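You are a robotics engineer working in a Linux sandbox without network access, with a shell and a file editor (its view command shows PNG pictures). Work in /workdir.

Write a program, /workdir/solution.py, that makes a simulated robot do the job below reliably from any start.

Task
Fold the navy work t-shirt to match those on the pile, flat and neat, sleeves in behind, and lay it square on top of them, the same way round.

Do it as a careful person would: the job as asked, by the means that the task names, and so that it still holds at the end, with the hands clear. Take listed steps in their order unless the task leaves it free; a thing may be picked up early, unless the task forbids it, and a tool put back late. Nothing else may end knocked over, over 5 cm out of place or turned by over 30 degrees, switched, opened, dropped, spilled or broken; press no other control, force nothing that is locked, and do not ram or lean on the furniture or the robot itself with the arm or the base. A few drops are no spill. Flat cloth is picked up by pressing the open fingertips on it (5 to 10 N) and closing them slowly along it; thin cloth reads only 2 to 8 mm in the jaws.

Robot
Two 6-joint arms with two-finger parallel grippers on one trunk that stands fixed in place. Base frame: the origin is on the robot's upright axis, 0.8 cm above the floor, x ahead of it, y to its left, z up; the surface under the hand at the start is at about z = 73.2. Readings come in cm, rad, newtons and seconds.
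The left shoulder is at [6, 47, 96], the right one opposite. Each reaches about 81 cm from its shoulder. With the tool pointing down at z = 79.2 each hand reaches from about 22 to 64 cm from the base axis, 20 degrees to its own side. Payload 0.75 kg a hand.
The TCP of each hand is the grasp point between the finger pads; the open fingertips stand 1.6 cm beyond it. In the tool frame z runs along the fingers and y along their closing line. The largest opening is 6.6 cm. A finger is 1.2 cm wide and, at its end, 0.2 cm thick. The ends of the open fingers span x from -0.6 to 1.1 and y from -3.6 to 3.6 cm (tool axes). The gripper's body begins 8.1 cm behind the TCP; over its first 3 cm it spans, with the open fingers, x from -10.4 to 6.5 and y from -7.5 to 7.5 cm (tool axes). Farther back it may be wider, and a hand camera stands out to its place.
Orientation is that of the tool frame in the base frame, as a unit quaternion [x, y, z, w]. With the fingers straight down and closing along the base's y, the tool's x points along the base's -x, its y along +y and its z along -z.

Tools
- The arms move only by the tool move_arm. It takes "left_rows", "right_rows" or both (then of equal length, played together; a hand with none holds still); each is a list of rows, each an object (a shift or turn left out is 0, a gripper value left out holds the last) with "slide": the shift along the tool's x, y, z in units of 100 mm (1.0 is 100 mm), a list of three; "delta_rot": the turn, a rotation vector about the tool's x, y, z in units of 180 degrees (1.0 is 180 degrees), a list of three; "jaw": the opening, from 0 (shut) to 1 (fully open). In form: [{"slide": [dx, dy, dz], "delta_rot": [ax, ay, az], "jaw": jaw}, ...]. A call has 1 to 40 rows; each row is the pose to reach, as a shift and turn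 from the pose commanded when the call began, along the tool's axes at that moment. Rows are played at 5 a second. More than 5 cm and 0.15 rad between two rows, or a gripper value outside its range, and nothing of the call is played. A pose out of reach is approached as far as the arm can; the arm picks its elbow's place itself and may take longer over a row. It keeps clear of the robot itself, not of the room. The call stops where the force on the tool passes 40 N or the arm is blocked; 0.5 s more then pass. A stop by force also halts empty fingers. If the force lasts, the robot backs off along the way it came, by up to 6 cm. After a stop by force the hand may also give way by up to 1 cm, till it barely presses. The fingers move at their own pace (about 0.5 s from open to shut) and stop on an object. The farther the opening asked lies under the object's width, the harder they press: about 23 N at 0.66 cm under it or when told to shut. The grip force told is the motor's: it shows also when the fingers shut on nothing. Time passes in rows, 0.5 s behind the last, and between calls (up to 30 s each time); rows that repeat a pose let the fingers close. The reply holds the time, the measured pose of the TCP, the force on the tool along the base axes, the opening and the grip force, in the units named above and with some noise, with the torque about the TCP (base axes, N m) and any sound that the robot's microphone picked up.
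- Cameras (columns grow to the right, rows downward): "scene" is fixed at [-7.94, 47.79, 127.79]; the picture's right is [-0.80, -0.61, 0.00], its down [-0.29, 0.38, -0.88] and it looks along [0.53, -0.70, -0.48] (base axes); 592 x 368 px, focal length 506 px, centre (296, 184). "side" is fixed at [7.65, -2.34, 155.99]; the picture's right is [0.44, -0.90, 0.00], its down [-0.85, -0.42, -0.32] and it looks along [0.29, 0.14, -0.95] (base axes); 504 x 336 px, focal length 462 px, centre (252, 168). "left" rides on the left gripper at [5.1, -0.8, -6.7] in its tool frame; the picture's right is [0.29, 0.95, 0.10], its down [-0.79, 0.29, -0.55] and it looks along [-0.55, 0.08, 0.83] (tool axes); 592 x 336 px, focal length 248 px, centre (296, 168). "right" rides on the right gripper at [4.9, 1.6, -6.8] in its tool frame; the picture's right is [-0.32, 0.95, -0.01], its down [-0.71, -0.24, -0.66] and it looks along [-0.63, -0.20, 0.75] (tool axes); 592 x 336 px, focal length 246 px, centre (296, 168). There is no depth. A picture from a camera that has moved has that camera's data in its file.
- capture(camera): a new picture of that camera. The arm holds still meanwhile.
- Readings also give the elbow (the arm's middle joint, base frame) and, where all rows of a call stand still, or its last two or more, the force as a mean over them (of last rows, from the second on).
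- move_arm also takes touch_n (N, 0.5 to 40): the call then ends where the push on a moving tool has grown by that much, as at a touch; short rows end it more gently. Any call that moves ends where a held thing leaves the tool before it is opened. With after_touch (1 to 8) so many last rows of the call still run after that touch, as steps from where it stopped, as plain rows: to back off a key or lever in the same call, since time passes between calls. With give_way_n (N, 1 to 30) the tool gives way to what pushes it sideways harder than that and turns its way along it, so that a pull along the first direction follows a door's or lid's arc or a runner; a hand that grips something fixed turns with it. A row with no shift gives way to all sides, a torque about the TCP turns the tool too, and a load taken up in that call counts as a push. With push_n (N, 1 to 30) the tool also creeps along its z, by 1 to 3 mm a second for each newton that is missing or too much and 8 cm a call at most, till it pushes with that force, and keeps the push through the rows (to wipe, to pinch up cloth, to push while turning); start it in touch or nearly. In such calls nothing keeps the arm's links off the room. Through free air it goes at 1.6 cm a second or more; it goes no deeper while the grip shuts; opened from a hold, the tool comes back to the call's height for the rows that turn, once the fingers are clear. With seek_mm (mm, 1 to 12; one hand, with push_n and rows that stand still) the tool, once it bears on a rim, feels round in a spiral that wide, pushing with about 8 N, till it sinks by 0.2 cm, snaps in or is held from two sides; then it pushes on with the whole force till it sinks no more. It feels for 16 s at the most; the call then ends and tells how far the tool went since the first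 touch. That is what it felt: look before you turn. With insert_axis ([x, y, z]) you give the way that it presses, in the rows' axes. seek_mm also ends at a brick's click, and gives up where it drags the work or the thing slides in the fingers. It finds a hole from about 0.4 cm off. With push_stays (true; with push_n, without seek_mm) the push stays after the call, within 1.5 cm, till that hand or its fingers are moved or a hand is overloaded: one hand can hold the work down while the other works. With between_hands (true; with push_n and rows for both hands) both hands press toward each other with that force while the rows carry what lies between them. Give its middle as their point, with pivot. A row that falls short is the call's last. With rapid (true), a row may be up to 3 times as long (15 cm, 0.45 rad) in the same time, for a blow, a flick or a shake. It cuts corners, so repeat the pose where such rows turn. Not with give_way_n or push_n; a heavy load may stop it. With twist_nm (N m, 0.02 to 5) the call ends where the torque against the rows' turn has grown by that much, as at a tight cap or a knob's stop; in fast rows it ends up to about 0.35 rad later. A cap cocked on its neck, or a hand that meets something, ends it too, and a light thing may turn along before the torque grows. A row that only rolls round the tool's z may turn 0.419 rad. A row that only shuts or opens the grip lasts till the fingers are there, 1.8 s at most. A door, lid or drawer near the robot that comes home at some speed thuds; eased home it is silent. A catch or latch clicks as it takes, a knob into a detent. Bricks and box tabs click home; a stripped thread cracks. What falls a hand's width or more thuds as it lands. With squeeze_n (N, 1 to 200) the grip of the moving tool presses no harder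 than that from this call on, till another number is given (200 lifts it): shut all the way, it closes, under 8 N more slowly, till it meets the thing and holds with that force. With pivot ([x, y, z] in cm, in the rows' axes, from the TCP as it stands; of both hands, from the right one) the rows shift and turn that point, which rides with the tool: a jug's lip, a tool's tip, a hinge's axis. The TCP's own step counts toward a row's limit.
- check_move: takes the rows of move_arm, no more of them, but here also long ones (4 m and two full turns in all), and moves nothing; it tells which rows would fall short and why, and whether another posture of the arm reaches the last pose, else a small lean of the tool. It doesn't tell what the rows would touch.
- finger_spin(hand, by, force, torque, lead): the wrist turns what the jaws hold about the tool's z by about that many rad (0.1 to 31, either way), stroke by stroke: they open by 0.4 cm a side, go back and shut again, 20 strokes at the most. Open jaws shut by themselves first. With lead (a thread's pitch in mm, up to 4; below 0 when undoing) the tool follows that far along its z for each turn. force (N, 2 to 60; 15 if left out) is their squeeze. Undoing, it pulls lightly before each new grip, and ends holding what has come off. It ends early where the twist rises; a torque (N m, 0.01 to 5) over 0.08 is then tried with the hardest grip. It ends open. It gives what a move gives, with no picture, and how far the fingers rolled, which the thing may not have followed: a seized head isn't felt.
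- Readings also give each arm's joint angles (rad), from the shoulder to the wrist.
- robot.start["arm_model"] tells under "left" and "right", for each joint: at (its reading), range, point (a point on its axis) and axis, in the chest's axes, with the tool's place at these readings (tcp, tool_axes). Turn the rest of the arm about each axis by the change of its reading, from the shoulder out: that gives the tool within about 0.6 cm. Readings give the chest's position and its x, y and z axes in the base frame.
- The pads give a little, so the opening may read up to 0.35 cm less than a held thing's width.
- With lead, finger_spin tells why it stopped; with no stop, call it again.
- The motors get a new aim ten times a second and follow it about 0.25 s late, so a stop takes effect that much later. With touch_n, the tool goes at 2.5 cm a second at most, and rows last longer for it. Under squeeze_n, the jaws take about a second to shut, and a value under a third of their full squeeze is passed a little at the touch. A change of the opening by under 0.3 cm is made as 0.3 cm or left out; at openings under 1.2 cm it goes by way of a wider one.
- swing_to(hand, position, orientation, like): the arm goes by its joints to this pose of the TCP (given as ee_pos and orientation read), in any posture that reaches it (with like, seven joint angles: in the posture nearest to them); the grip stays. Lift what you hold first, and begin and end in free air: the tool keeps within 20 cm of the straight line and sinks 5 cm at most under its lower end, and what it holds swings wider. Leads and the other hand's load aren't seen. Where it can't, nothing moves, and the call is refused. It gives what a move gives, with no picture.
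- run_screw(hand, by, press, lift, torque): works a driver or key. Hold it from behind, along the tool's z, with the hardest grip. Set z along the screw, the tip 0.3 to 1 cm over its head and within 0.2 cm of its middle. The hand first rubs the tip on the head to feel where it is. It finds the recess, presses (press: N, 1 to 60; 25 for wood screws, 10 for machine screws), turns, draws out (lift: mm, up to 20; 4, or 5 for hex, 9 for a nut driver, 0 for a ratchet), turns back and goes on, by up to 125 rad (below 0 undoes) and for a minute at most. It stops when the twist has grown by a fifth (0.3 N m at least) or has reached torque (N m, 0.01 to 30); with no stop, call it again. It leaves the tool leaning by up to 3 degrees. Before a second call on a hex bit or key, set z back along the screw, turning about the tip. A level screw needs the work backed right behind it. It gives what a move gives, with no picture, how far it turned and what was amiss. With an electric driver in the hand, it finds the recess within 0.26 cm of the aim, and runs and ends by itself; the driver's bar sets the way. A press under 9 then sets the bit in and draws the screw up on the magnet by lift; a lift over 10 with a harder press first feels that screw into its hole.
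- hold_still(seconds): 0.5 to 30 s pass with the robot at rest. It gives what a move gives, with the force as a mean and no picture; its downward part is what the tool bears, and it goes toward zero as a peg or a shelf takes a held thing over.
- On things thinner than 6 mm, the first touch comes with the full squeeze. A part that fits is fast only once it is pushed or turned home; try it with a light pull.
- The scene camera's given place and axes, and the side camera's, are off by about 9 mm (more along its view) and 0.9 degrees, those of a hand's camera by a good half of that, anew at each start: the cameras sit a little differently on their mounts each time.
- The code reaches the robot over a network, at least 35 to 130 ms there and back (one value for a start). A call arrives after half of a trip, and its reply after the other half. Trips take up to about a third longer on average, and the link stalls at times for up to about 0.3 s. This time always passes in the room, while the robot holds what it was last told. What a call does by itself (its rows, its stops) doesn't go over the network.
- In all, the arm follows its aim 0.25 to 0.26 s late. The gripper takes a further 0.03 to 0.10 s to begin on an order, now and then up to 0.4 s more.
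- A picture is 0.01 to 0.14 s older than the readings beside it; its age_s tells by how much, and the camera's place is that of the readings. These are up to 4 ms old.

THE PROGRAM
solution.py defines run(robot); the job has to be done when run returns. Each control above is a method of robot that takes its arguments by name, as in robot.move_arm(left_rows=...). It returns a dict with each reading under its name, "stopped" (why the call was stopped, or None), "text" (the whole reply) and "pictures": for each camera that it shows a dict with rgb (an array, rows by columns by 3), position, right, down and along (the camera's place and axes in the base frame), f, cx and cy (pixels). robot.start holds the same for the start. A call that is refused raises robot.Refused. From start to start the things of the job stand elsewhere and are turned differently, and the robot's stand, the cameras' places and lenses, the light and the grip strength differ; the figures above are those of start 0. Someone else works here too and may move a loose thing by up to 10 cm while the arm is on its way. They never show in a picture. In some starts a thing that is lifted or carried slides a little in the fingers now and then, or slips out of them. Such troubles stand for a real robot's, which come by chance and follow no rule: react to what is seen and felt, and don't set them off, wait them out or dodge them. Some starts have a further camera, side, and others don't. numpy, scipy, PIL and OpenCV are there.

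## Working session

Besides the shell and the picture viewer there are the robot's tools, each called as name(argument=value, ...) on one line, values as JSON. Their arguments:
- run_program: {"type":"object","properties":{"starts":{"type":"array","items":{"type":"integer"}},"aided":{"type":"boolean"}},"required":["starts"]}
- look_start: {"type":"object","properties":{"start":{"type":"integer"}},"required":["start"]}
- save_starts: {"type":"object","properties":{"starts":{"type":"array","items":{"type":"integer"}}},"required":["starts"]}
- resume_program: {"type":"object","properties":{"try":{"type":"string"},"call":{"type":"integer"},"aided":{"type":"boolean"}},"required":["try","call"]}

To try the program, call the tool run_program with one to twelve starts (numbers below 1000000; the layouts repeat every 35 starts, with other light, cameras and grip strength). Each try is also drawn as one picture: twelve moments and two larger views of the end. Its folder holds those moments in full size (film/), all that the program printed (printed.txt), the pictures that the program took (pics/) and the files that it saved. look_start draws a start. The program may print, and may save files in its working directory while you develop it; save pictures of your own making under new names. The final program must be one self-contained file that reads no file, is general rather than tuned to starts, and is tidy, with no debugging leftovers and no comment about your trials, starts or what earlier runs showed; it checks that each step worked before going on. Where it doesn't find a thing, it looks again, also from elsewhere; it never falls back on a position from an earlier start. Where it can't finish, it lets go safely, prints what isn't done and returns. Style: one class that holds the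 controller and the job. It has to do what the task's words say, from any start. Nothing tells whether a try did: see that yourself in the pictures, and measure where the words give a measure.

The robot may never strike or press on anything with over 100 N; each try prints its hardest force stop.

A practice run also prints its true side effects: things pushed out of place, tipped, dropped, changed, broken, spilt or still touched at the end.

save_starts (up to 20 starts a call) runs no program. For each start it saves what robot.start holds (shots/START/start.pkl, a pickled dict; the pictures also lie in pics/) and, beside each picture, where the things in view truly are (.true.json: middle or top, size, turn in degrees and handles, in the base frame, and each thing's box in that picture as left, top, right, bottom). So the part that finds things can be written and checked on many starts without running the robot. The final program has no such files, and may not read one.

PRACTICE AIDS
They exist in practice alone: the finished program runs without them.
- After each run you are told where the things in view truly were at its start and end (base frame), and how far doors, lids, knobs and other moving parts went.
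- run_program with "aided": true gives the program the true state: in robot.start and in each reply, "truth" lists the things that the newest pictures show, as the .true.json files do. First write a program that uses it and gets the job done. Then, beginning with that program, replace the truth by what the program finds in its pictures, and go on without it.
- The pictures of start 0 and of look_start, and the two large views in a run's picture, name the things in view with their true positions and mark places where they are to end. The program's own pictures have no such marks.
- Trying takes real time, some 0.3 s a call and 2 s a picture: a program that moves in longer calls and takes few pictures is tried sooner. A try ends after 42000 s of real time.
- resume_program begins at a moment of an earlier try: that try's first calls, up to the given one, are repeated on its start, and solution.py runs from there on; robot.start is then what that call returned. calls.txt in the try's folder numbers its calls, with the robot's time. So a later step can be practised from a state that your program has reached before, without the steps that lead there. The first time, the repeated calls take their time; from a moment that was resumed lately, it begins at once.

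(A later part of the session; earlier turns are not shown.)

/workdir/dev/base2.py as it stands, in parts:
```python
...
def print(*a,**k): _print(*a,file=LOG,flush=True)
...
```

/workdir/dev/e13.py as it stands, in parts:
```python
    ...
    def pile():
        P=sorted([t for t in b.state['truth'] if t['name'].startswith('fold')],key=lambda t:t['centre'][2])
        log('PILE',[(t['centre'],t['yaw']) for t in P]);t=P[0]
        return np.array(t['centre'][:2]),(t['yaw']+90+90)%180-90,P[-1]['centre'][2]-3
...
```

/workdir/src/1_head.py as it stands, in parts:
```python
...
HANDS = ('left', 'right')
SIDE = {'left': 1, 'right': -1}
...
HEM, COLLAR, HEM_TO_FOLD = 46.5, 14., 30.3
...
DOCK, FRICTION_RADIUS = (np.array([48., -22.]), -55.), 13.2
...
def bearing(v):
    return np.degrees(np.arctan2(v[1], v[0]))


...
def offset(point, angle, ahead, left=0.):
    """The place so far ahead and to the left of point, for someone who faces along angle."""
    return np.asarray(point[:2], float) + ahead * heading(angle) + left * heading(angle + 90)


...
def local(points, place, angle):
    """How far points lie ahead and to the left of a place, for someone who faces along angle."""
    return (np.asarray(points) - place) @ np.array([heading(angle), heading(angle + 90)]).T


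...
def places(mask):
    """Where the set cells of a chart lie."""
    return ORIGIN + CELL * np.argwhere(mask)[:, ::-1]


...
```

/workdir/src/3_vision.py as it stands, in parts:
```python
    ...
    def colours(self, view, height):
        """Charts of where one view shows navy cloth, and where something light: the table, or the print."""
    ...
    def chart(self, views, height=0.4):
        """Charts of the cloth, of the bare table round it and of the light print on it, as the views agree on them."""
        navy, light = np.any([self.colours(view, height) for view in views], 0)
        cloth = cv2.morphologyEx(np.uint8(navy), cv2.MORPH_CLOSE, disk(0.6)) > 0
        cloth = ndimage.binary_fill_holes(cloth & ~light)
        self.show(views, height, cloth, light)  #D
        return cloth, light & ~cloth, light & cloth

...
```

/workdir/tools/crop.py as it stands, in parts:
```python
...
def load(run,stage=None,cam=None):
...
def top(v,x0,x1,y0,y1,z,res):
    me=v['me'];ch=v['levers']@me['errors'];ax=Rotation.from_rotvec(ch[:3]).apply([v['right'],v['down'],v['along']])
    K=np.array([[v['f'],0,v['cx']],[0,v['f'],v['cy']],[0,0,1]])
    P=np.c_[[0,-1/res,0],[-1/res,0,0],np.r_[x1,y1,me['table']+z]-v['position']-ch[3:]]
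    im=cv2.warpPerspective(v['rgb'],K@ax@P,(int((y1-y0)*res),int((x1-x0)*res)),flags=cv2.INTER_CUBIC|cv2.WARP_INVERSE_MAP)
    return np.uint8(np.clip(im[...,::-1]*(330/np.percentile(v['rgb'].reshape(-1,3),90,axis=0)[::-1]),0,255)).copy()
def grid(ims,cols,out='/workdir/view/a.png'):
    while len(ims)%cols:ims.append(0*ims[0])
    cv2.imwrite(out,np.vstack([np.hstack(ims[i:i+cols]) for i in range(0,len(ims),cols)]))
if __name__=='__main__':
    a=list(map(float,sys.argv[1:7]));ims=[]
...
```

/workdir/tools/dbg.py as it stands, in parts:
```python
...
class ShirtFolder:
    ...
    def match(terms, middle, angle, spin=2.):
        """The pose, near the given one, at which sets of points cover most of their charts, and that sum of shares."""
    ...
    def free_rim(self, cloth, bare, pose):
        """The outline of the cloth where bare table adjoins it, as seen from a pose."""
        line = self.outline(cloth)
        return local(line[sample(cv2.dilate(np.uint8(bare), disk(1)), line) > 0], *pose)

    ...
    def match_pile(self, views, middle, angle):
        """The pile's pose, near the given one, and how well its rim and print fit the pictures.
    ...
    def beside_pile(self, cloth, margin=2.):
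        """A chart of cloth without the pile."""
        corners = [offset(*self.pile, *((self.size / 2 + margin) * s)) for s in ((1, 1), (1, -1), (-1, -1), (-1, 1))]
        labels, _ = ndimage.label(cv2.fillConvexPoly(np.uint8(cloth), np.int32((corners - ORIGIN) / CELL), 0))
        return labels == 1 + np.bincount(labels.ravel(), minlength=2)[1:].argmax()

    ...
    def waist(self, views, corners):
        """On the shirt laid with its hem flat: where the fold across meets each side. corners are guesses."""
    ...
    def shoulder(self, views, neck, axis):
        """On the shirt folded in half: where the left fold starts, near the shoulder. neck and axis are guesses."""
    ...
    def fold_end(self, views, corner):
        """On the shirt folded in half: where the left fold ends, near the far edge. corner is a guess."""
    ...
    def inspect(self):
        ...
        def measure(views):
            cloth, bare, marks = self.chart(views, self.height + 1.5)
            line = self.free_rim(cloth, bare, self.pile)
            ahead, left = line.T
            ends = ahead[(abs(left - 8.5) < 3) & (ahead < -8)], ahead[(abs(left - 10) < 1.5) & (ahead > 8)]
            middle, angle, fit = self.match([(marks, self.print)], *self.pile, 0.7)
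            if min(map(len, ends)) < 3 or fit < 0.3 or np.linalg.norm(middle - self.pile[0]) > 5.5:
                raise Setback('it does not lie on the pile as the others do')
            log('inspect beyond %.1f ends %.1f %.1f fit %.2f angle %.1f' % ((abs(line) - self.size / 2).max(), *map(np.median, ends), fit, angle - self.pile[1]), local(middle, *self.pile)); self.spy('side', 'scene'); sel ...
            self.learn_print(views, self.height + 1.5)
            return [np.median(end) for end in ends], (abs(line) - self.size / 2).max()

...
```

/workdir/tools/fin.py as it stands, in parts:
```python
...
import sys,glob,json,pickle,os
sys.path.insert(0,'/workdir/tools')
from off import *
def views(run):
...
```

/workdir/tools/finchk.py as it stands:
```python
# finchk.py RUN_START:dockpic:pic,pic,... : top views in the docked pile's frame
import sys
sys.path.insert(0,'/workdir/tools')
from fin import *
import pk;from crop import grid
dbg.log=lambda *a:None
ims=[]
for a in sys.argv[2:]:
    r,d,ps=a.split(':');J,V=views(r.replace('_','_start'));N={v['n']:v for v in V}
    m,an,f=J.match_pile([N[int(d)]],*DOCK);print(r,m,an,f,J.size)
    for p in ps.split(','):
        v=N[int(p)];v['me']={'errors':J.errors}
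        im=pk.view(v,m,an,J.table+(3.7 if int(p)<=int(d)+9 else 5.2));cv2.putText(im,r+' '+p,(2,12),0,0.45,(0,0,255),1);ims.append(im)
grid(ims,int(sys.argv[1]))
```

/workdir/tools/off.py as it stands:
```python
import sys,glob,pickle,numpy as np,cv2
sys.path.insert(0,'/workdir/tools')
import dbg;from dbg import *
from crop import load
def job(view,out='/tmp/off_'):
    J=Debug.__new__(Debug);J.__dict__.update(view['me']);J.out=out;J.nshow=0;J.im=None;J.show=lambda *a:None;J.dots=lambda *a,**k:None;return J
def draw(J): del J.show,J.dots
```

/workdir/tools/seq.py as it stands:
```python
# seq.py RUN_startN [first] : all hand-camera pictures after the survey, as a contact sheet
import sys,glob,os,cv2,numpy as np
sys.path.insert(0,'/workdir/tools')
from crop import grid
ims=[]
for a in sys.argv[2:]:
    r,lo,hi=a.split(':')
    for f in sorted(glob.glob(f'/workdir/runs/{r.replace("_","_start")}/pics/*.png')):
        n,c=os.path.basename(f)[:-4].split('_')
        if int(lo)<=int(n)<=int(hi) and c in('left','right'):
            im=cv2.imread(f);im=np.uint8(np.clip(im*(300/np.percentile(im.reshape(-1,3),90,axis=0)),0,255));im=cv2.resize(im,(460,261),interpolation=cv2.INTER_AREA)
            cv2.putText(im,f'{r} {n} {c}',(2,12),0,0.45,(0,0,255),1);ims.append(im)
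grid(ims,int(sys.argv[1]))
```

View /workdir/view/a.png

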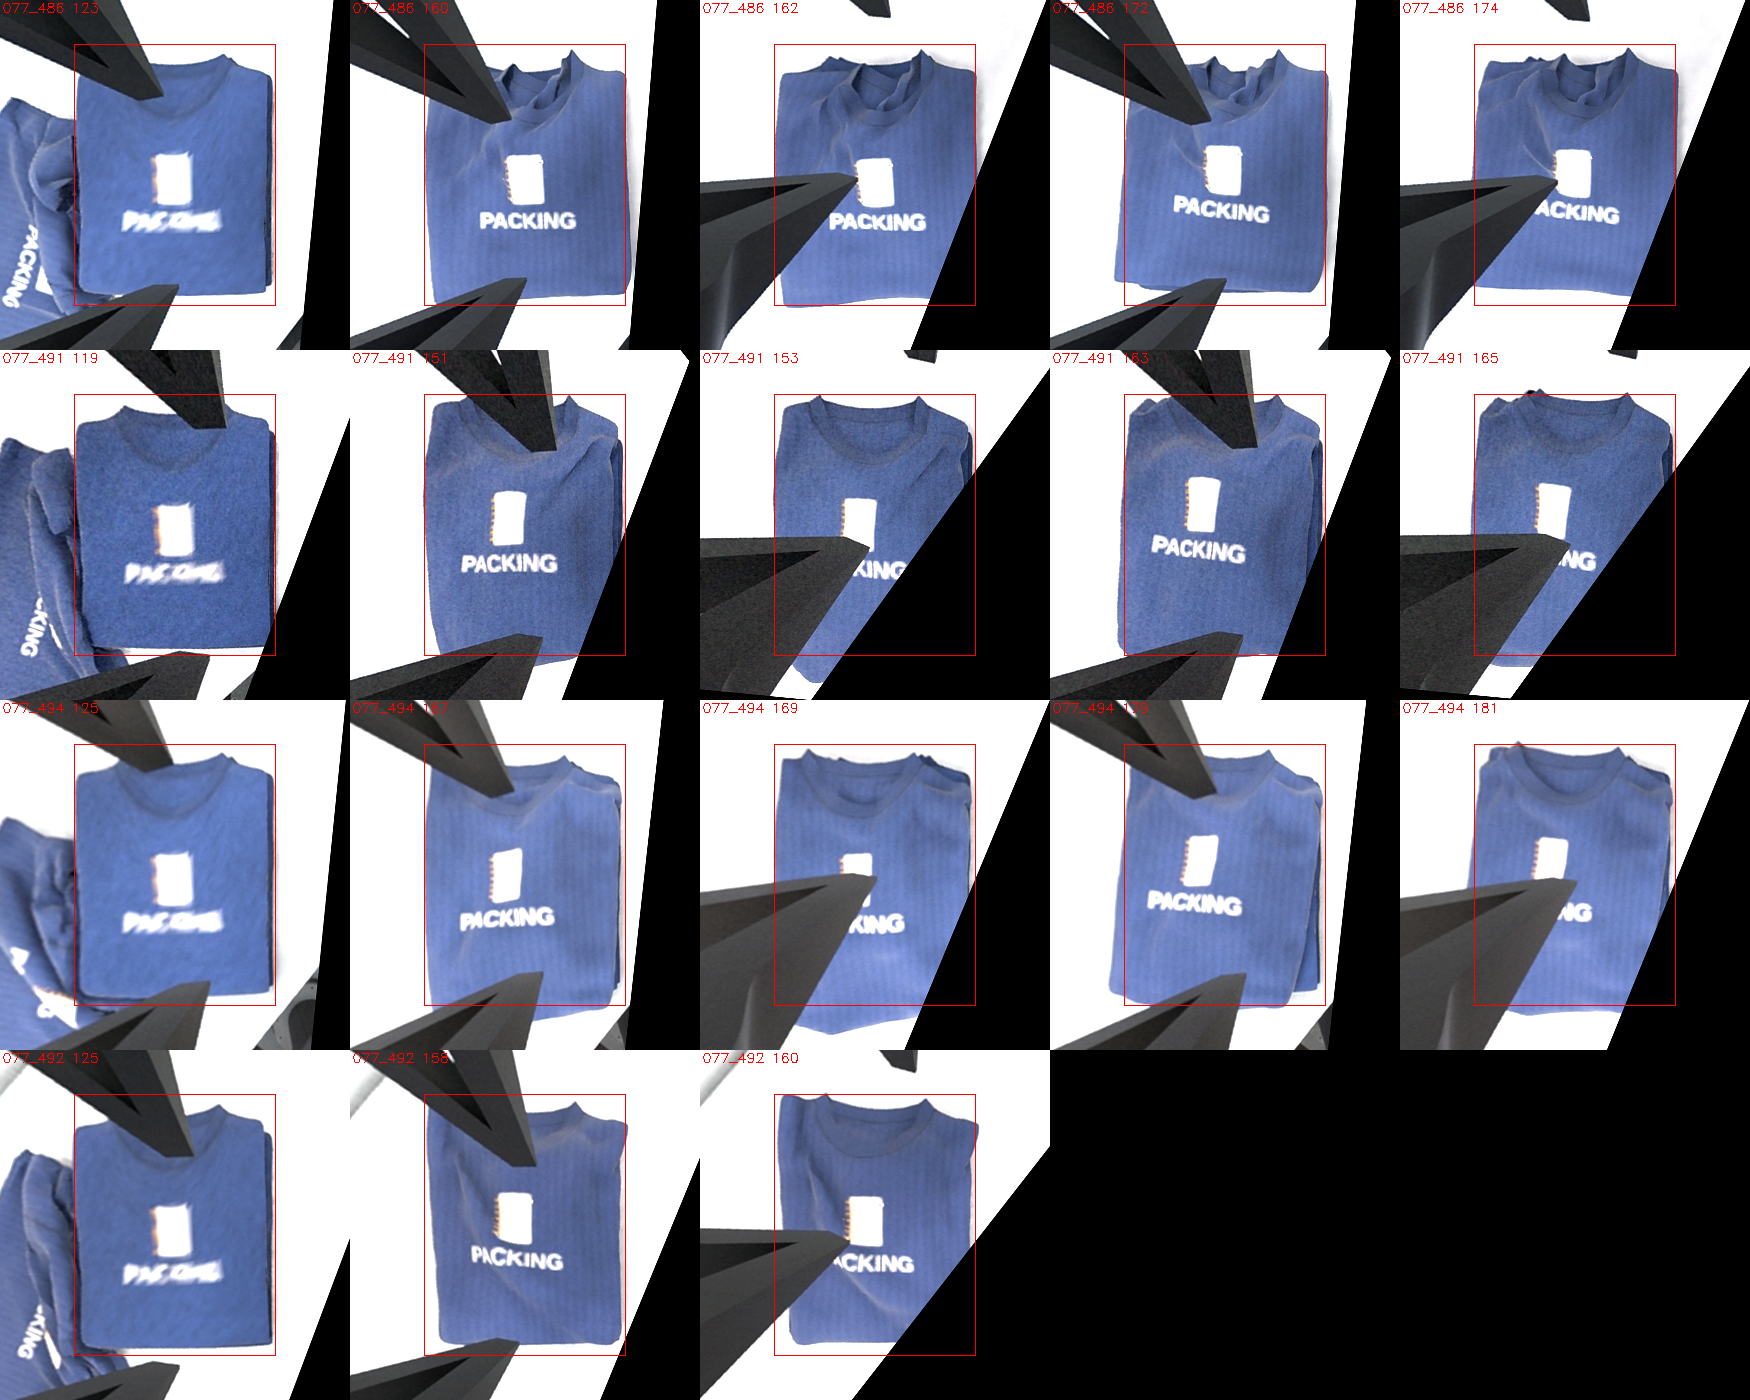

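```bash
cd /workdir; sed -n 1,94p src/3_vision.py; for s in 486 491 494; do echo $s; awk 'NR>=124 && NR<=165' runs/077_start$s/calls.txt | cut -c1-75 | tr '\n' ';' | sed 's/move_arm//g; s/  */ /g' | cut -c1-1800; echo; done
```

```text
    # ---------------------------------------------------------------- seeing

    def shoot(self, camera):
        """A picture, with how the robot's errors bear on the pose of its camera."""
        view = dict(self.robot.capture(camera=camera)['pictures'][camera])
        view['position'] = np.array(view['position'], float)
        view['levers'] = np.zeros((6, len(self.errors)))
        view['levers'][:, ERRORS[camera]] = (levers(camera, *self.reading(camera), view['position'])
                                             if camera in HANDS else FIXED_DOUBT)
        self.keep(view, camera)  #D
        return view

    def look(self, spots, height=40.):
        """Pictures from above. spots: for each hand the place that it is to see."""
        goals = {}
        for h, spot in spots.items():
            way = np.asarray(spot, float) - SHOULDER[h][:2]
            for lean in (15., 10., 5., 0., -6., -12.):
                out = np.linalg.norm(way) + 5 - lean / 6 - height * np.tan(np.radians(24 - lean))
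                tip = np.r_[offset(SHOULDER[h], bearing(way), np.clip(out, 26, 46)), self.table + height - 8]
                tip[0] = max(tip[0], 27)
                axes = attitude(bearing(way), lean, bearing(way) + 180)
                if strain(h, tip, axes[None], self.table)[0] == 0:
                    break
            goals[h], self.yaw[h] = [(tip, axes)], bearing(way)
        self.glide(goals, jaw=1, hold=1)
        return [self.shoot(h) for h in spots]

    def search(self, find, *sights):
        """Looks at these spots, then from elsewhere, till find has what it seeks. Gives the views and its result."""
        views = []
        for ahead, out in ((0, 0), (-8, 6), (7, -6)):
            for spots in sights:
                views += self.look({h: np.add(spot, (ahead, out * SIDE[h])) for h, spot in spots.items()})
            try:
                return views, find(views)
            except Setback as trouble:
                failure = trouble
                log('SEARCH', trouble)  #D
        raise failure

    def flatten(self, view, image, height):
        """Draws an image of a view onto the chart, as if all that it shows lay at that height."""
        change = view['levers'] @ self.errors
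        axes = Rotation.from_rotvec(change[:3]).apply([view['right'], view['down'], view['along']])
        lens = np.array([[view['f'], 0, view['cx']], [0, view['f'], view['cy']], [0, 0, 1]])
        plane = np.c_[[CELL, 0, 0], [0, CELL, 0], np.r_[ORIGIN, self.table + height] - view['position'] - change[3:]]
        return cv2.warpPerspective(image, lens @ axes @ plane, CHART, flags=cv2.INTER_LINEAR | cv2.WARP_INVERSE_MAP)

    def colours(self, view, height):
        """Charts of where one view shows navy cloth, and where something light: the table, or the print."""
        rgb = self.flatten(view, cv2.GaussianBlur(np.float32(view['rgb']), (0, 0), 0.7), height)
        some = rgb[::6, ::6].reshape(-1, 3)
        some = some[some.min(1) > 0]
        if len(some) < 50:
            return np.zeros((2, *rgb.shape[:2]), bool)
        white = np.median(some[some.min(1) >= max(np.percentile(some.min(1), (92, 99.3)) * (1, 0.75))], 0)
        red, green, blue = cv2.split(rgb / white + np.float32(0.03))
        navy = np.uint8((blue > 1.3 * red) & (blue > 1.2 * green))
        navy = cv2.dilate(cv2.morphologyEx(navy, cv2.MORPH_OPEN, disk(CELL)), disk(CELL)) > 0
        return navy, green > 0.6

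    def chart(self, views, height=0.4):
        """Charts of the cloth, of the bare table round it and of the light print on it, as the views agree on them."""
        navy, light = np.any([self.colours(view, height) for view in views], 0)
        cloth = cv2.morphologyEx(np.uint8(navy), cv2.MORPH_CLOSE, disk(0.6)) > 0
        cloth = ndimage.binary_fill_holes(cloth & ~light)
        self.show(views, height, cloth, light)  #D
        return cloth, light & ~cloth, light & cloth

    def has_moved(self, views, spots):
        """Whether the hands' cameras now show the cloth round these spots elsewhere than the views did."""
        cloth, bare, _ = self.chart(views)
        for h, (place, _) in spots.items():
            navy, light = self.colours(self.shoot(h), 0.4)
            clash = cv2.erode(np.uint8(cloth & light & ~navy | bare & navy), disk(1.2))
            near = np.linalg.norm(places(clash) - place, axis=1) < 6
            log('moved', h, near.sum(), 'depth %.1f' % max([0, *sample(CELL * ndimage.distance_transform_edt(cloth & light | bare & navy), place + np.argwhere(disk(6)) * CELL - 6)]))  #D
            if near.any():
                return True
        return False

    def landmarks(self, view):
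        """Marks on the cloth that can be found again in other views: chart places, rays as read, descriptions."""
        grey = np.log(self.flatten(view, np.float32(view['rgb']).mean(2), 3) + 12)
        grey = np.uint8(np.clip(128 + 170 * (grey - cv2.GaussianBlur(grey, (0, 0), 12)), 0, 255))
        near = cv2.morphologyEx(np.uint8(self.colours(view, 3)[0]), cv2.MORPH_CLOSE, np.ones((31, 31)))
        sift = cv2.SIFT_create(600, contrastThreshold=0.02)
        marks = {k.pt: cv2.KeyPoint(*k.pt, k.size, 0, k.response, k.octave)
                 for k in sift.detect(grey, cv2.dilate(near, disk(0.4)))}
        if len(marks) < 6:
            return None
        marks, looks = sift.compute(grey, list(marks.values()))
        spots = ORIGIN + CELL * np.array([k.pt for k in marks])
486
124 169.6 s ;125 178.3 s ;126 179.8 s ;127 186.7 s ;128 188.3 s ;129 190.8 s ;130 195.1 s ;131 203.8 s ;132 207.6 s ;133 209.8 s ;134 209.8 s capture;135 211.2 s ;136 211.2 s capture;137 214.3 s ;138 217.5 s ;139 219.1 s ;140 221.3 s ;141 230.0 s ;142 234.2 s ;143 236.3 s ;144 236.4 s capture;145 237.8 s ;146 237.9 s capture;147 240.0 s ;148 243.7 s ;149 246.3 s ;150 248.1 s ;151 250.5 s ;152 250.5 s capture;153 257.0 s ;154 260.8 s ;155 262.6 s ;156 266.0 s ;157 266.0 s capture;158 270.9 s ;159 273.5 s ;160 275.3 s ;161 278.1 s ;162 278.1 s capture;163 280.2 s ;

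491
124 196.0 s ;125 198.2 s ;126 198.3 s capture;127 199.7 s ;128 199.8 s capture;129 203.1 s ;130 206.4 s ;131 208.0 s ;132 210.0 s ;133 218.8 s ;134 223.2 s ;135 225.4 s ;136 225.5 s capture;137 226.9 s ;138 227.0 s capture;139 229.1 s ;140 232.6 s ;141 236.4 s ;142 238.3 s ;143 240.3 s ;144 240.4 s capture;145 247.0 s ;146 249.6 s ;147 251.4 s ;148 255.2 s ;149 255.3 s capture;150 261.0 s ;151 263.7 s ;152 265.5 s ;153 268.7 s ;154 268.8 s capture;155 271.4 s ;

494
124 173.4 s ;125 175.1 s ;126 176.3 s ;127 177.3 s ;128 178.6 s ;129 181.7 s ;130 182.8 s ;131 191.5 s ;132 192.4 s ;133 199.3 s ;134 200.5 s ;135 207.3 s ;136 210.9 s ;137 219.7 s ;138 223.7 s ;139 225.8 s ;140 225.9 s capture;141 227.2 s ;142 227.3 s capture;143 230.8 s ;144 233.9 s ;145 235.7 s ;146 237.9 s ;147 246.6 s ;148 250.9 s ;149 253.1 s ;150 253.2 s capture;151 254.5 s ;152 254.6 s capture;153 256.7 s ;154 260.4 s ;155 264.2 s ;156 266.0 s ;157 268.2 s ;158 268.2 s capture;159 274.9 s ;160 278.7 s ;161 280.4 s ;162 283.2 s ;163 283.2 s capture;164 285.2 s ;165 285.3 s capture;
```

```bash
cd /workdir && cat > tools/finsh.py <<'EOF'
# finsh.py RUN_START ... : the half-folded shirt before and after docking, with the pinch spots
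import sys
sys.path.insert(0,'/workdir/tools')
from fin import *
from crop import grid,top
dbg.log=lambda *a:None
def stages(V):
    # pairs (left,right) with consecutive numbers; the last two are before / after docking
    P=[i for i in range(len(V)-1) if V[i]['cam']=='left' and V[i+1]['cam']=='right' and V[i+1]['n']==V[i]['n']+1]
    a=P[-1];b=max(p for p in P if p<a-2)
    return V[b:b+2],V[a:a+2],V[a-1],V[a+2:]
if __name__=='__main__':
  ims=[]
  for r in sys.argv[1:]:
    J,V=views(r.replace('_','_start'));B,A,D,R=stages(V)
    neck,axis=np.array([32.,-5.]),14.;corner=offset(neck,axis,35.5,HEM/2)
    J.pile=(np.array([45,-48.]),0.)
    sh,w0,w1=J.shoulder(B,neck,axis),J.fold_end(B,corner),J.fold_end(A,corner)
    print(r,sh.round(1),w0.round(1),w1.round(1),'%.1f %.1f'%(np.linalg.norm(w0-sh),np.linalg.norm(w1-sh)))
    for v,w in ((B[1],w0),(B[0],w0),(A[0],w1),(R[0],w1)):
        v['me']={'errors':J.errors,'table':J.table};res=6;im=top(v,20,78,-22,42,0.4,res)
        for p in (sh,w):cv2.circle(im,(int((42-p[1])*res),int((78-p[0])*res)),3,(0,0,255),-1)
        cv2.putText(im,r+' %d'%v['n'],(2,12),0,0.45,(0,0,255),1);ims.append(im)
  grid(ims,4)
EOF
python3 tools/finsh.py 077_486 077_491 077_494 077_490
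```

```text
077_486 [36.7 12. ] [63.5 14.9] [63.4 18.4] 27.0 27.5
077_491 [34.3  9.8] [62.7 15.4] [62.4 19.2] 29.0 29.7
077_494 [34.2  9.8] [63.4 14.7] [63.5 17.3] 29.7 30.3
077_490 [35.7 10.7] [63.3 15.1] [63. 19.] 28.0 28.5
```

View /workdir/view/a.png

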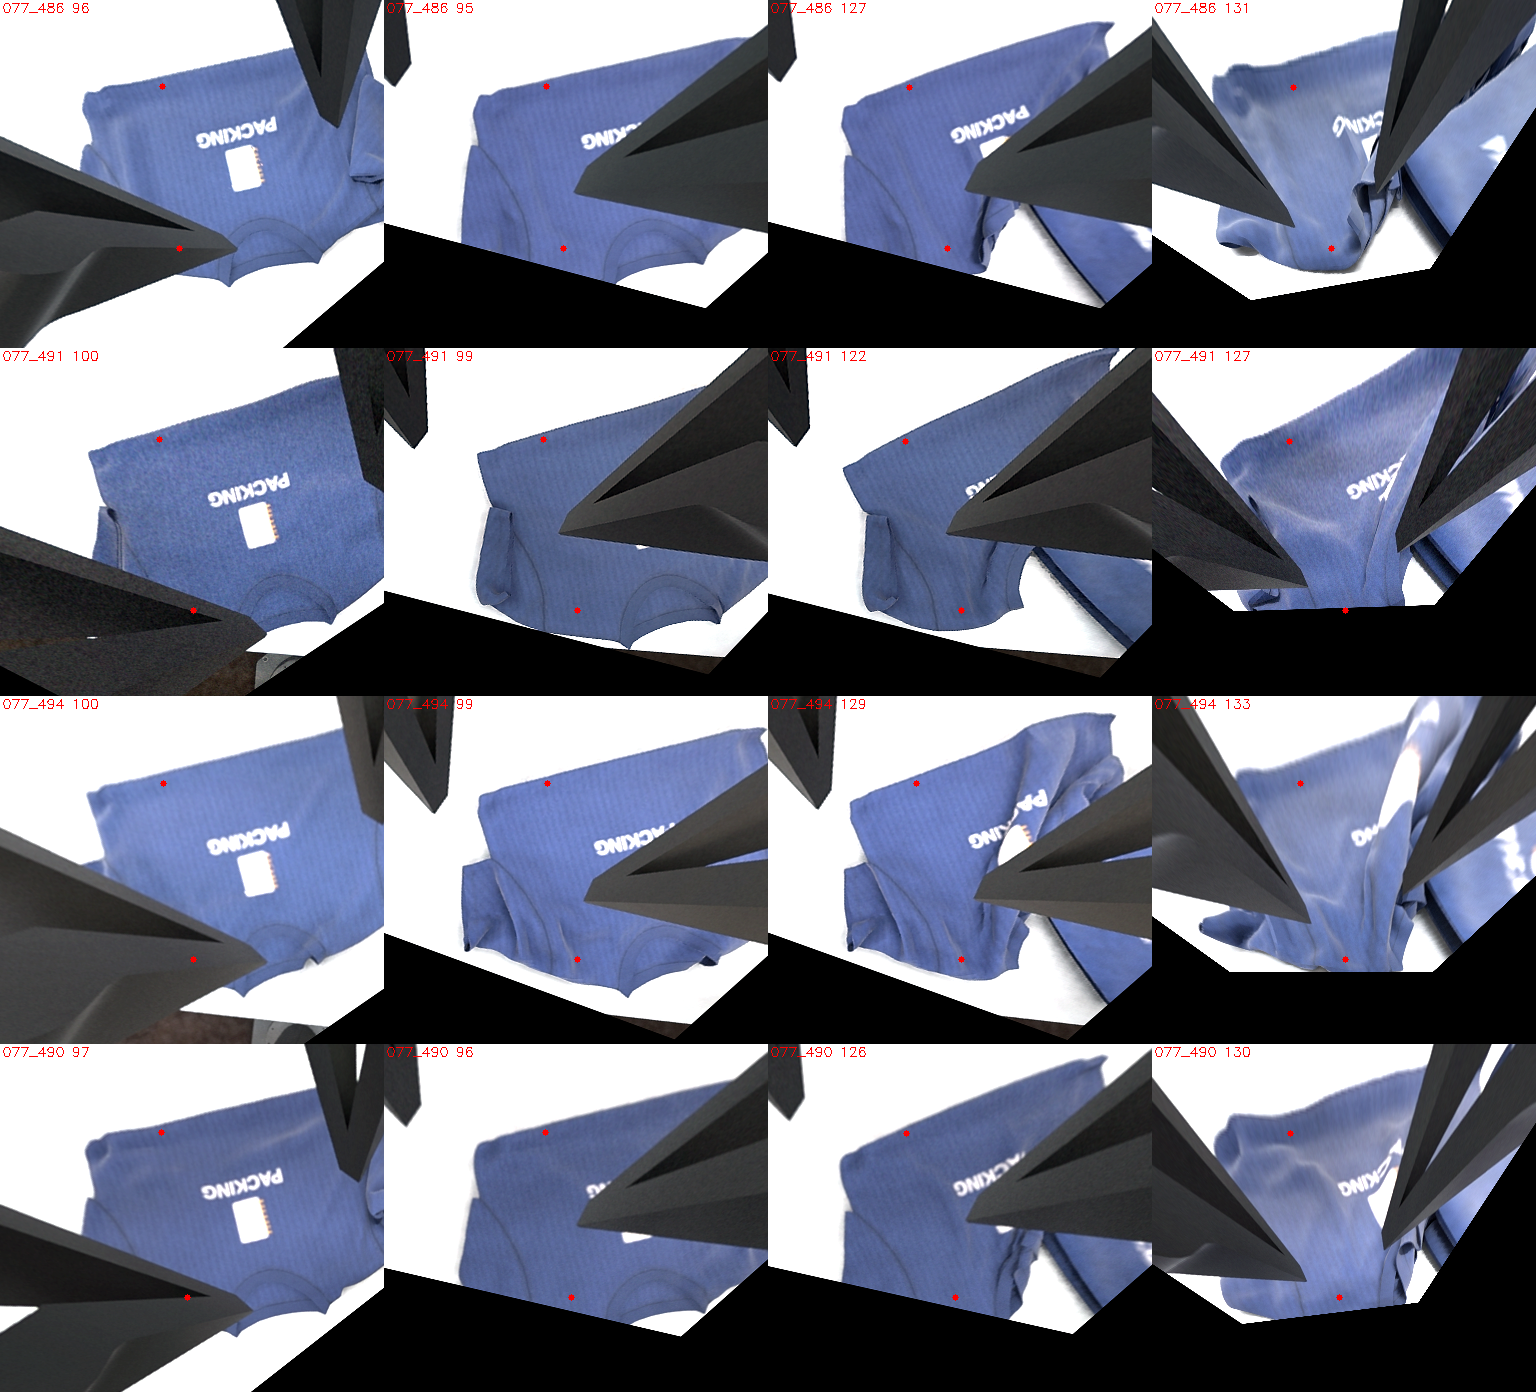

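```bash
cd /workdir && nproc && ls shots | awk '$1>=400' | tr '\n' ' ' && cat > tools/finall.py <<'EOF'
# finall.py RUNS : per-try measures of final-build runs -> /tmp/finall.pkl
import sys
sys.path.insert(0,'/workdir/tools')
from finsh import *
from multiprocessing import Pool
H2F={'063':30.6,'067':30.6,'070':29.8}
def one(r):
  try:
    J,V=views(r)
    B,A,D,R=stages(V);o=dict(r=r,size=J.size,home=J.home)
    neck,axis=np.array([32.,-5.]),14.;corner=offset(neck,axis,35.5,HEM/2)
    J.pile=(np.array([45,-48.]),0.)
    o['sh'],o['w0'],o['w1']=J.shoulder(B,neck,axis),J.fold_end(B,corner),J.fold_end(A,corner)
    cloth,bare,marks=J.chart(B);o['print']=J.match([(marks&J.beside_pile(cloth,.5),J.print)],offset(neck,axis,18),axis+180,0.7)
    k=[v['n'] for v in V].index(B[0]['n']);W=V[k-6:k-2];o['W']=[v['n'] for v in W]
    drop=np.array([max(25.,J.edge(8)+2),8.]);length=min(47,73.5-drop[0]);o['drop']=drop[0];o['edge']=J.edge(8)
    ends=J.waist(W,{h:offset(drop,-5,length,HEM/2*SIDE[h]) for h in HANDS})
    ends={h:offset(e,-5,HEM_TO_FOLD-H2F.get(r[:3],30.3)) for h,e in ends.items()};o['ends']=ends
    cloth,bare,marks=J.chart(W);mid=(ends['left']+ends['right'])/2;ax=bearing(ends['left']-ends['right'])-90
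    light=np.any([J.colours(v,0.4)[1] for v in W],0)
    p=local(places(light),mid,ax);p=p[(abs(p[:,1])<8)&(p[:,0]<0)&(p[:,0]>-20)];o['text']=(np.percentile(p[:,0],97),len(p)) if len(p)>50 else (np.nan,0)
    J.pile=J.match_pile([D],*DOCK)[:2];o['dock']=J.pile
    I=[R[i:i+2] for i in range(1,len(R)-1) if R[i+1]['n']==R[i]['n']+2 and R[i]['n']-R[i-1]['n']>8];o['calls']=I[0][0]['n']-R[0]['n'];o['ins']=[];o['I']=[[v['n'] for v in i] for i in I];o['D']=D['n']
    for vs in I:
        cloth,bare,marks=J.chart(vs,J.height+1.5);line=J.free_rim(cloth,bare,J.pile);ahead,left=line.T
        e=ahead[(abs(left-8.5)<3)&(ahead<-8)],ahead[(abs(left-10)<1.5)&(ahead>8)]
        m,a,f=J.match([(marks,J.print)],*J.pile,0.7)
        o['ins'].append([*map(np.median,e),(abs(line)-J.size/2).max(),*local(m,*J.pile),a-J.pile[1]])
    return o
  except Exception as e: print(r,repr(e));return None
if __name__=='__main__':
    rs=[os.path.basename(d) for a in sys.argv[1:] for d in sorted(glob.glob(f'/workdir/runs/{a}_start*'))]
    f='/workdir/view/finall.pkl';O=pickle.load(open(f,'rb')) if os.path.exists(f) else {}
    with Pool(4) as P:
        for o in P.imap(one,rs):
            if o: O[o['r']]=o
    pickle.dump(O,open(f,'wb'))
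EOF
time timeout 560 python3 tools/finall.py 067 070 073 075 077
```

```text
2
400 401 402 403 404 405 406 407 408 409 410 411 422 423 424 425 426 427 428 429 430 431 432 433 448 449 450 451 452 453 454 455 456 457 458 459 460 461 462 463 464 465 466 467 468 469 470 471 472 473 474 475 476 477 478 479 480 481 482 483 484 485 486 487 488 489 490 491 492 493 494 495 073_start469 Setback('the pile is not in sight')
075_start474 IndexError('list index out of range')
075_start479 Setback('the pile is not in sight')
real	1m44.298s
user	3m8.420s
sys	0m12.505s
```

```bash
cd /workdir && cat > tools/fintab.py <<'EOF'
import pickle,numpy as np,sys
O=pickle.load(open('/workdir/view/finall.pkl','rb'));N=np.linalg.norm
R=[]
for r,o in O.items():
    if sys.argv[1:] and r[:3] not in sys.argv[1:]:continue
    m,a,f=o['print'];u=np.array([np.cos(np.radians(a)),np.sin(np.radians(a))]);w=np.array([-u[1],u[0]])
    R.append((N(o['w0']-o['sh']),r,[N(o['w0']-o['sh']),o['text'][0],(m-o['w0'])@u,(o['sh']-m)@u,(o['sh']-m)@w,(o['w0']-m)@w,o['drop'],(o['ends']['left'][0]+o['ends']['right'][0])/2,*o['dock'][0],o['dock'][1],o['calls'],*o['ins'][0]],len(o['ins'])))
print('run        L  text  p-w  sh-p  shy    wy  drop pinx dockx dy    da calls bot  top beyond px py pa')
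for _,r,v,n in sorted(R): print(r.replace('start',''),' '.join('%4.1f'%x for x in v),'tug'*(n-1))
EOF
python3 tools/fintab.py
```

```text
run        L  text  p-w  sh-p  shy    wy  drop pinx dockx dy    da calls bot  top beyond px py pa
067_432 26.1 -12.5 18.4  7.6 -13.4 -11.9 25.0 42.5 49.8 -19.8 -45.0 24.0 -19.1 16.7  1.6  1.8  2.0  1.4 
067_428 26.4 -10.0 17.0  9.2 -14.0 -11.1 25.0 40.7 45.1 -21.6 -54.1 28.0 -17.4 15.4  0.6 -0.3  0.1  2.2 
067_429 26.8 -11.4 17.7  8.9 -13.9 -10.4 25.0 42.3 49.2 -21.6 -46.6 26.0 -18.5 15.4  1.2 -0.2  1.1  2.6 
077_492 26.9 -10.9 18.3  8.5 -13.4 -11.5 25.0 41.9 49.6 -22.3 -46.6 25.0 -16.7 18.0  0.8  1.7  0.6 -2.6 
077_486 27.0 -11.4 17.0  9.7 -13.3 -9.6 25.0 42.0 46.1 -20.2 -52.6 29.0 -18.7 14.9  1.5 -0.1 -0.3  2.2 tug
073_463 27.1 -12.3 16.9 10.2 -13.0 -12.1 25.0 43.0 46.2 -22.4 -49.2 26.0 -17.1 18.1  1.2  2.3  0.7 -4.2 
073_471 27.2 -10.6 17.7  9.5 -13.2 -12.0 25.0 41.5 47.1 -21.3 -49.8 26.0 -16.1 17.2  1.2  1.5  0.6 -3.3 
073_464 27.2 -11.4 18.1  8.9 -14.1 -11.0 25.0 42.1 47.5 -25.2 -50.8 28.0 -19.6 17.1  2.4  1.3  1.2 -0.5 
077_488 27.3 -11.9 18.3  8.9 -12.5 -11.5 25.0 42.4 49.6 -21.6 -46.6 25.0 -16.5 17.4  1.4  2.5  0.3 -4.2 
067_423 27.3 -11.3 17.2  9.9 -13.6 -10.5 25.0 42.2 45.2 -21.7 -49.7 24.0 -18.3 16.9  0.8  0.7  1.3  2.3 
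075_473 27.3 -11.6 18.3  9.0 -13.5 -12.9 25.0 42.4 47.4 -21.5 -52.4 24.0 -16.9 18.2  0.7  3.4  1.3 -3.1 
077_493 27.3 -10.4 18.2  9.1 -12.3 -11.7 25.0 41.7 44.8 -21.7 -52.4 27.0 -17.2 18.3  1.7  2.1  0.1 -1.7 
067_430 27.4 -11.0 18.7  8.6 -13.4 -12.8 25.0 41.6 49.2 -21.6 -46.6 24.0 -17.3 18.0  1.8  3.2  2.2 -1.8 
070_451 27.5 -11.4 18.4  9.0 -13.1 -11.3 25.0 41.9 44.5 -21.7 -52.3 28.0 -18.2 17.1  1.2  1.7  1.7  1.6 
070_448 27.6 -11.9 18.7  8.8 -13.4 -11.3 25.0 42.8 47.2 -20.8 -48.0 26.0 -18.9 17.5  1.2  1.2  2.1 -1.9 
075_480 27.7 -10.3 18.1  9.5 -11.1 -10.4 25.0 41.0 48.8 -20.1 -44.3 23.0 -16.9 16.2  2.2  1.7  1.3  2.3 
070_457 27.7 -12.7 18.4  9.2 -13.9 -11.7 25.0 43.6 46.8 -20.2 -52.8 23.0 -17.2 18.2  1.1  2.5  0.9 -0.2 
073_467 27.7 -11.7 18.6  8.9 -13.6 -10.2 25.0 43.0 49.7 -22.0 -48.3 27.0 -19.7 16.2  2.7  0.7  1.5  4.8 tug
075_477 27.8 -12.6 16.9 10.8 -13.2 -11.9 25.0 41.7 45.9 -21.6 -49.1 26.0 -17.0 18.2  0.9  2.5 -0.0 -2.5 
070_449 27.8 -11.9 18.4  9.2 -13.5 -10.7 25.0 43.3 45.3 -21.3 -52.8 28.0 -17.2 16.8  1.3  1.3  0.6  0.7 
070_453 27.9 -12.7 18.3  9.5 -13.4 -12.0 25.0 44.5 50.0 -21.4 -45.0 27.0 -16.9 17.9  1.3  2.4  1.2  0.4 
077_490 28.0 -11.1 18.3  9.5 -13.4 -10.4 25.0 41.9 46.5 -24.6 -52.4 27.0 -19.0 15.3  1.9  0.2  0.8  4.4 tug
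077_495 28.0 -10.9 17.7 10.3 -13.3 -12.3 25.0 41.1 44.5 -21.4 -54.5 24.0 -17.3 18.8  2.5  1.6  1.4 -2.6 
077_484 28.0 -10.5 18.5  9.3 -13.8 -10.6 25.0 41.5 45.1 -21.5 -52.3 28.0 -17.8 17.4  1.1  1.3  1.0  4.3 
073_465 28.0 -10.6 18.0  9.9 -13.3 -10.7 25.0 42.4 45.2 -21.6 -52.5 24.0 -18.3 16.8  0.6  0.7  1.1  2.5 
073_461 28.1 -12.0 19.5  8.5 -13.5 -10.8 25.0 41.2 47.4 -24.9 -51.7 24.0 -18.6 17.9  1.4  2.1  1.4  0.9 
067_433 28.1 -12.2 18.5  9.6 -13.4 -12.8 28.7 42.2 45.1 -22.2 -53.5 29.0 -19.3 17.6  1.5  2.2  1.2 -0.2 
070_458 28.1 -12.2 19.7  8.3 -13.5 -11.2 25.0 42.6 49.5 -23.2 -48.3 49.0 -17.8 17.1  1.8  2.5 -0.1 -1.4 
075_476 28.1 -10.2 18.7  9.1 -13.8 -9.5 25.0 42.1 44.3 -22.9 -53.1 27.0 -18.9 16.7  1.3  0.7 -0.4  3.6 
073_470 28.2 -11.7 19.0  9.2 -13.4 -11.7 25.0 42.0 46.1 -22.4 -53.3 34.0 -18.4 17.5  1.2  1.9  1.7 -0.6 
067_427 28.3 -10.8 19.0  9.3 -13.7 -11.5 25.0 41.7 50.4 -23.5 -47.4 23.0 -18.9 16.2  1.3  1.1  1.0  1.0 
070_456 28.4 -13.0 18.8  9.6 -14.1 -11.7 30.0 43.2 49.2 -21.2 -46.6 24.0 -19.2 17.1  1.1  1.2  1.3 -2.5 
070_455 28.5 -11.9 18.1 10.3 -13.1 -10.8 25.0 42.7 47.4 -24.9 -54.4 27.0 -19.5 15.4  2.9 -0.1  1.2  6.6 tug
073_468 28.5 -12.3 18.2 10.2 -13.3 -11.3 28.7 42.4 45.1 -22.2 -53.2 24.0 -19.4 16.8  1.7  1.4  0.1  1.5 
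077_487 28.5 -11.6 18.6  9.9 -13.7 -11.6 25.0 42.8 48.5 -21.4 -45.0 24.0 -18.2 16.2  1.5  1.3  0.9  4.1 
075_472 28.6 -12.7 18.0 10.6 -13.5 -12.0 25.0 41.0 45.5 -22.0 -49.4 28.0 -17.8 18.0  1.3  1.9  0.7 -1.4 
075_475 28.6 -12.6 18.6 10.1 -13.9 -13.4 26.5 43.8 45.9 -22.0 -54.8 26.0 -18.7 16.9  1.2  1.9  0.2 -3.3 
073_466 28.7 -12.4 18.0 10.4 -13.5 -9.7 31.8 42.1 44.5 -20.8 -53.2 24.0 -19.1 17.2  1.3  0.7  1.0  4.1 
067_424 28.7 -12.3 18.1 10.5 -13.9 -12.1 27.4 43.1 46.7 -20.8 -55.9 24.0 -18.7 17.8  1.5  0.6  2.0  4.0 
075_482 28.8 -12.3 18.1 10.4 -14.3 -10.2 28.6 42.7 46.7 -22.4 -53.8 24.0 -19.1 16.8  1.0  0.7  0.7  0.6 
070_452 28.8 -11.4 20.1  8.6 -13.4 -10.6 25.0 43.0 45.1 -21.4 -53.8 38.0 -17.9 17.5  1.6  2.1 -0.7 -4.2 
067_422 28.9 -12.2 18.7 10.2 -13.2 -13.2 25.0 42.6 46.2 -21.9 -55.3 26.0 -17.6 17.8  0.8  3.4  1.9 -1.7 
073_460 29.0 -12.0 18.5 10.4 -13.4 -11.6 25.7 42.4 44.8 -21.7 -54.4 24.0 -19.2 17.2  1.5  1.4  1.3 -0.4 
077_491 29.0 -12.3 18.3 10.7 -13.5 -12.6 30.1 42.6 49.5 -21.0 -46.6 24.0 -22.1 17.6  4.1  1.3  2.3 -3.7 tug
070_450 29.1 -12.8 17.6 11.4 -13.7 -11.7 26.4 43.2 45.3 -22.0 -53.8 24.0 -18.1 17.5  1.5  1.4  1.1 -0.5 
077_485 29.2 -11.8 18.9 10.2 -13.2 -11.6 26.4 42.8 44.8 -22.2 -52.5 25.0 -20.7 17.3  3.1  1.3  0.8  2.6 tug
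067_426 29.2 -11.5 18.7 10.4 -13.5 -11.1 25.0 40.0 46.8 -25.2 -55.0 25.0 -18.8 14.6  1.5  0.2  1.0  0.2 tug
077_489 29.3 -12.3 18.6 10.7 -13.9 -12.6 25.0 40.7 45.9 -21.7 -56.3 29.0 -18.7 17.5  1.7  1.4  2.3 -4.0 
075_478 29.4 -12.6 19.3 10.1 -14.5 -14.0 27.9 42.9 46.7 -21.2 -53.9 28.0 -17.0 17.6  1.1  3.1  1.9 -2.8 
073_462 29.4 -11.2 19.0 10.4 -13.6 -11.7 25.0 41.9 50.4 -22.6 -48.3 27.0 -16.6 18.6  0.9  3.1  1.1 -8.1 
075_481 29.5 -10.9 18.9 10.5 -13.6 -11.3 25.0 42.2 47.7 -22.1 -47.0 28.0 -16.9 18.4  1.3  2.5  0.1 -2.1 
070_454 29.6 -12.9 19.3 10.2 -13.7 -11.4 25.0 41.6 47.1 -25.1 -55.0 28.0 -20.0 16.4  2.7  0.7  1.5  4.1 tug
077_494 29.7 -12.2 19.1 10.5 -13.5 -10.9 27.1 42.4 47.1 -20.4 -57.6 34.0 -21.9 17.3  4.8  0.3  2.5  0.8 tug
067_431 29.8  nan 19.1 10.6 -13.6 -11.4 32.0 41.7 44.8 -22.0 -51.7 25.0 -17.8 17.5  0.8  2.4  1.8 -0.3 
070_459 29.9 -13.3 19.6 10.2 -13.7 -11.7 27.2 43.7 44.8 -22.0 -53.2 23.0 -18.2 17.5  1.3  2.4  0.2  0.8 
067_425 30.1 -11.8 20.3  9.8 -13.9 -12.4 25.8 42.4 44.5 -22.1 -52.1 26.0 -17.0 18.8  1.2  3.4  0.7 -6.8 tug
075_483 30.4 -12.8 18.1 12.2 -13.6 -12.9 29.7 44.8 47.2 -22.0 -56.9 24.0 -20.6 18.4  2.4  1.2  1.9  3.9 
```

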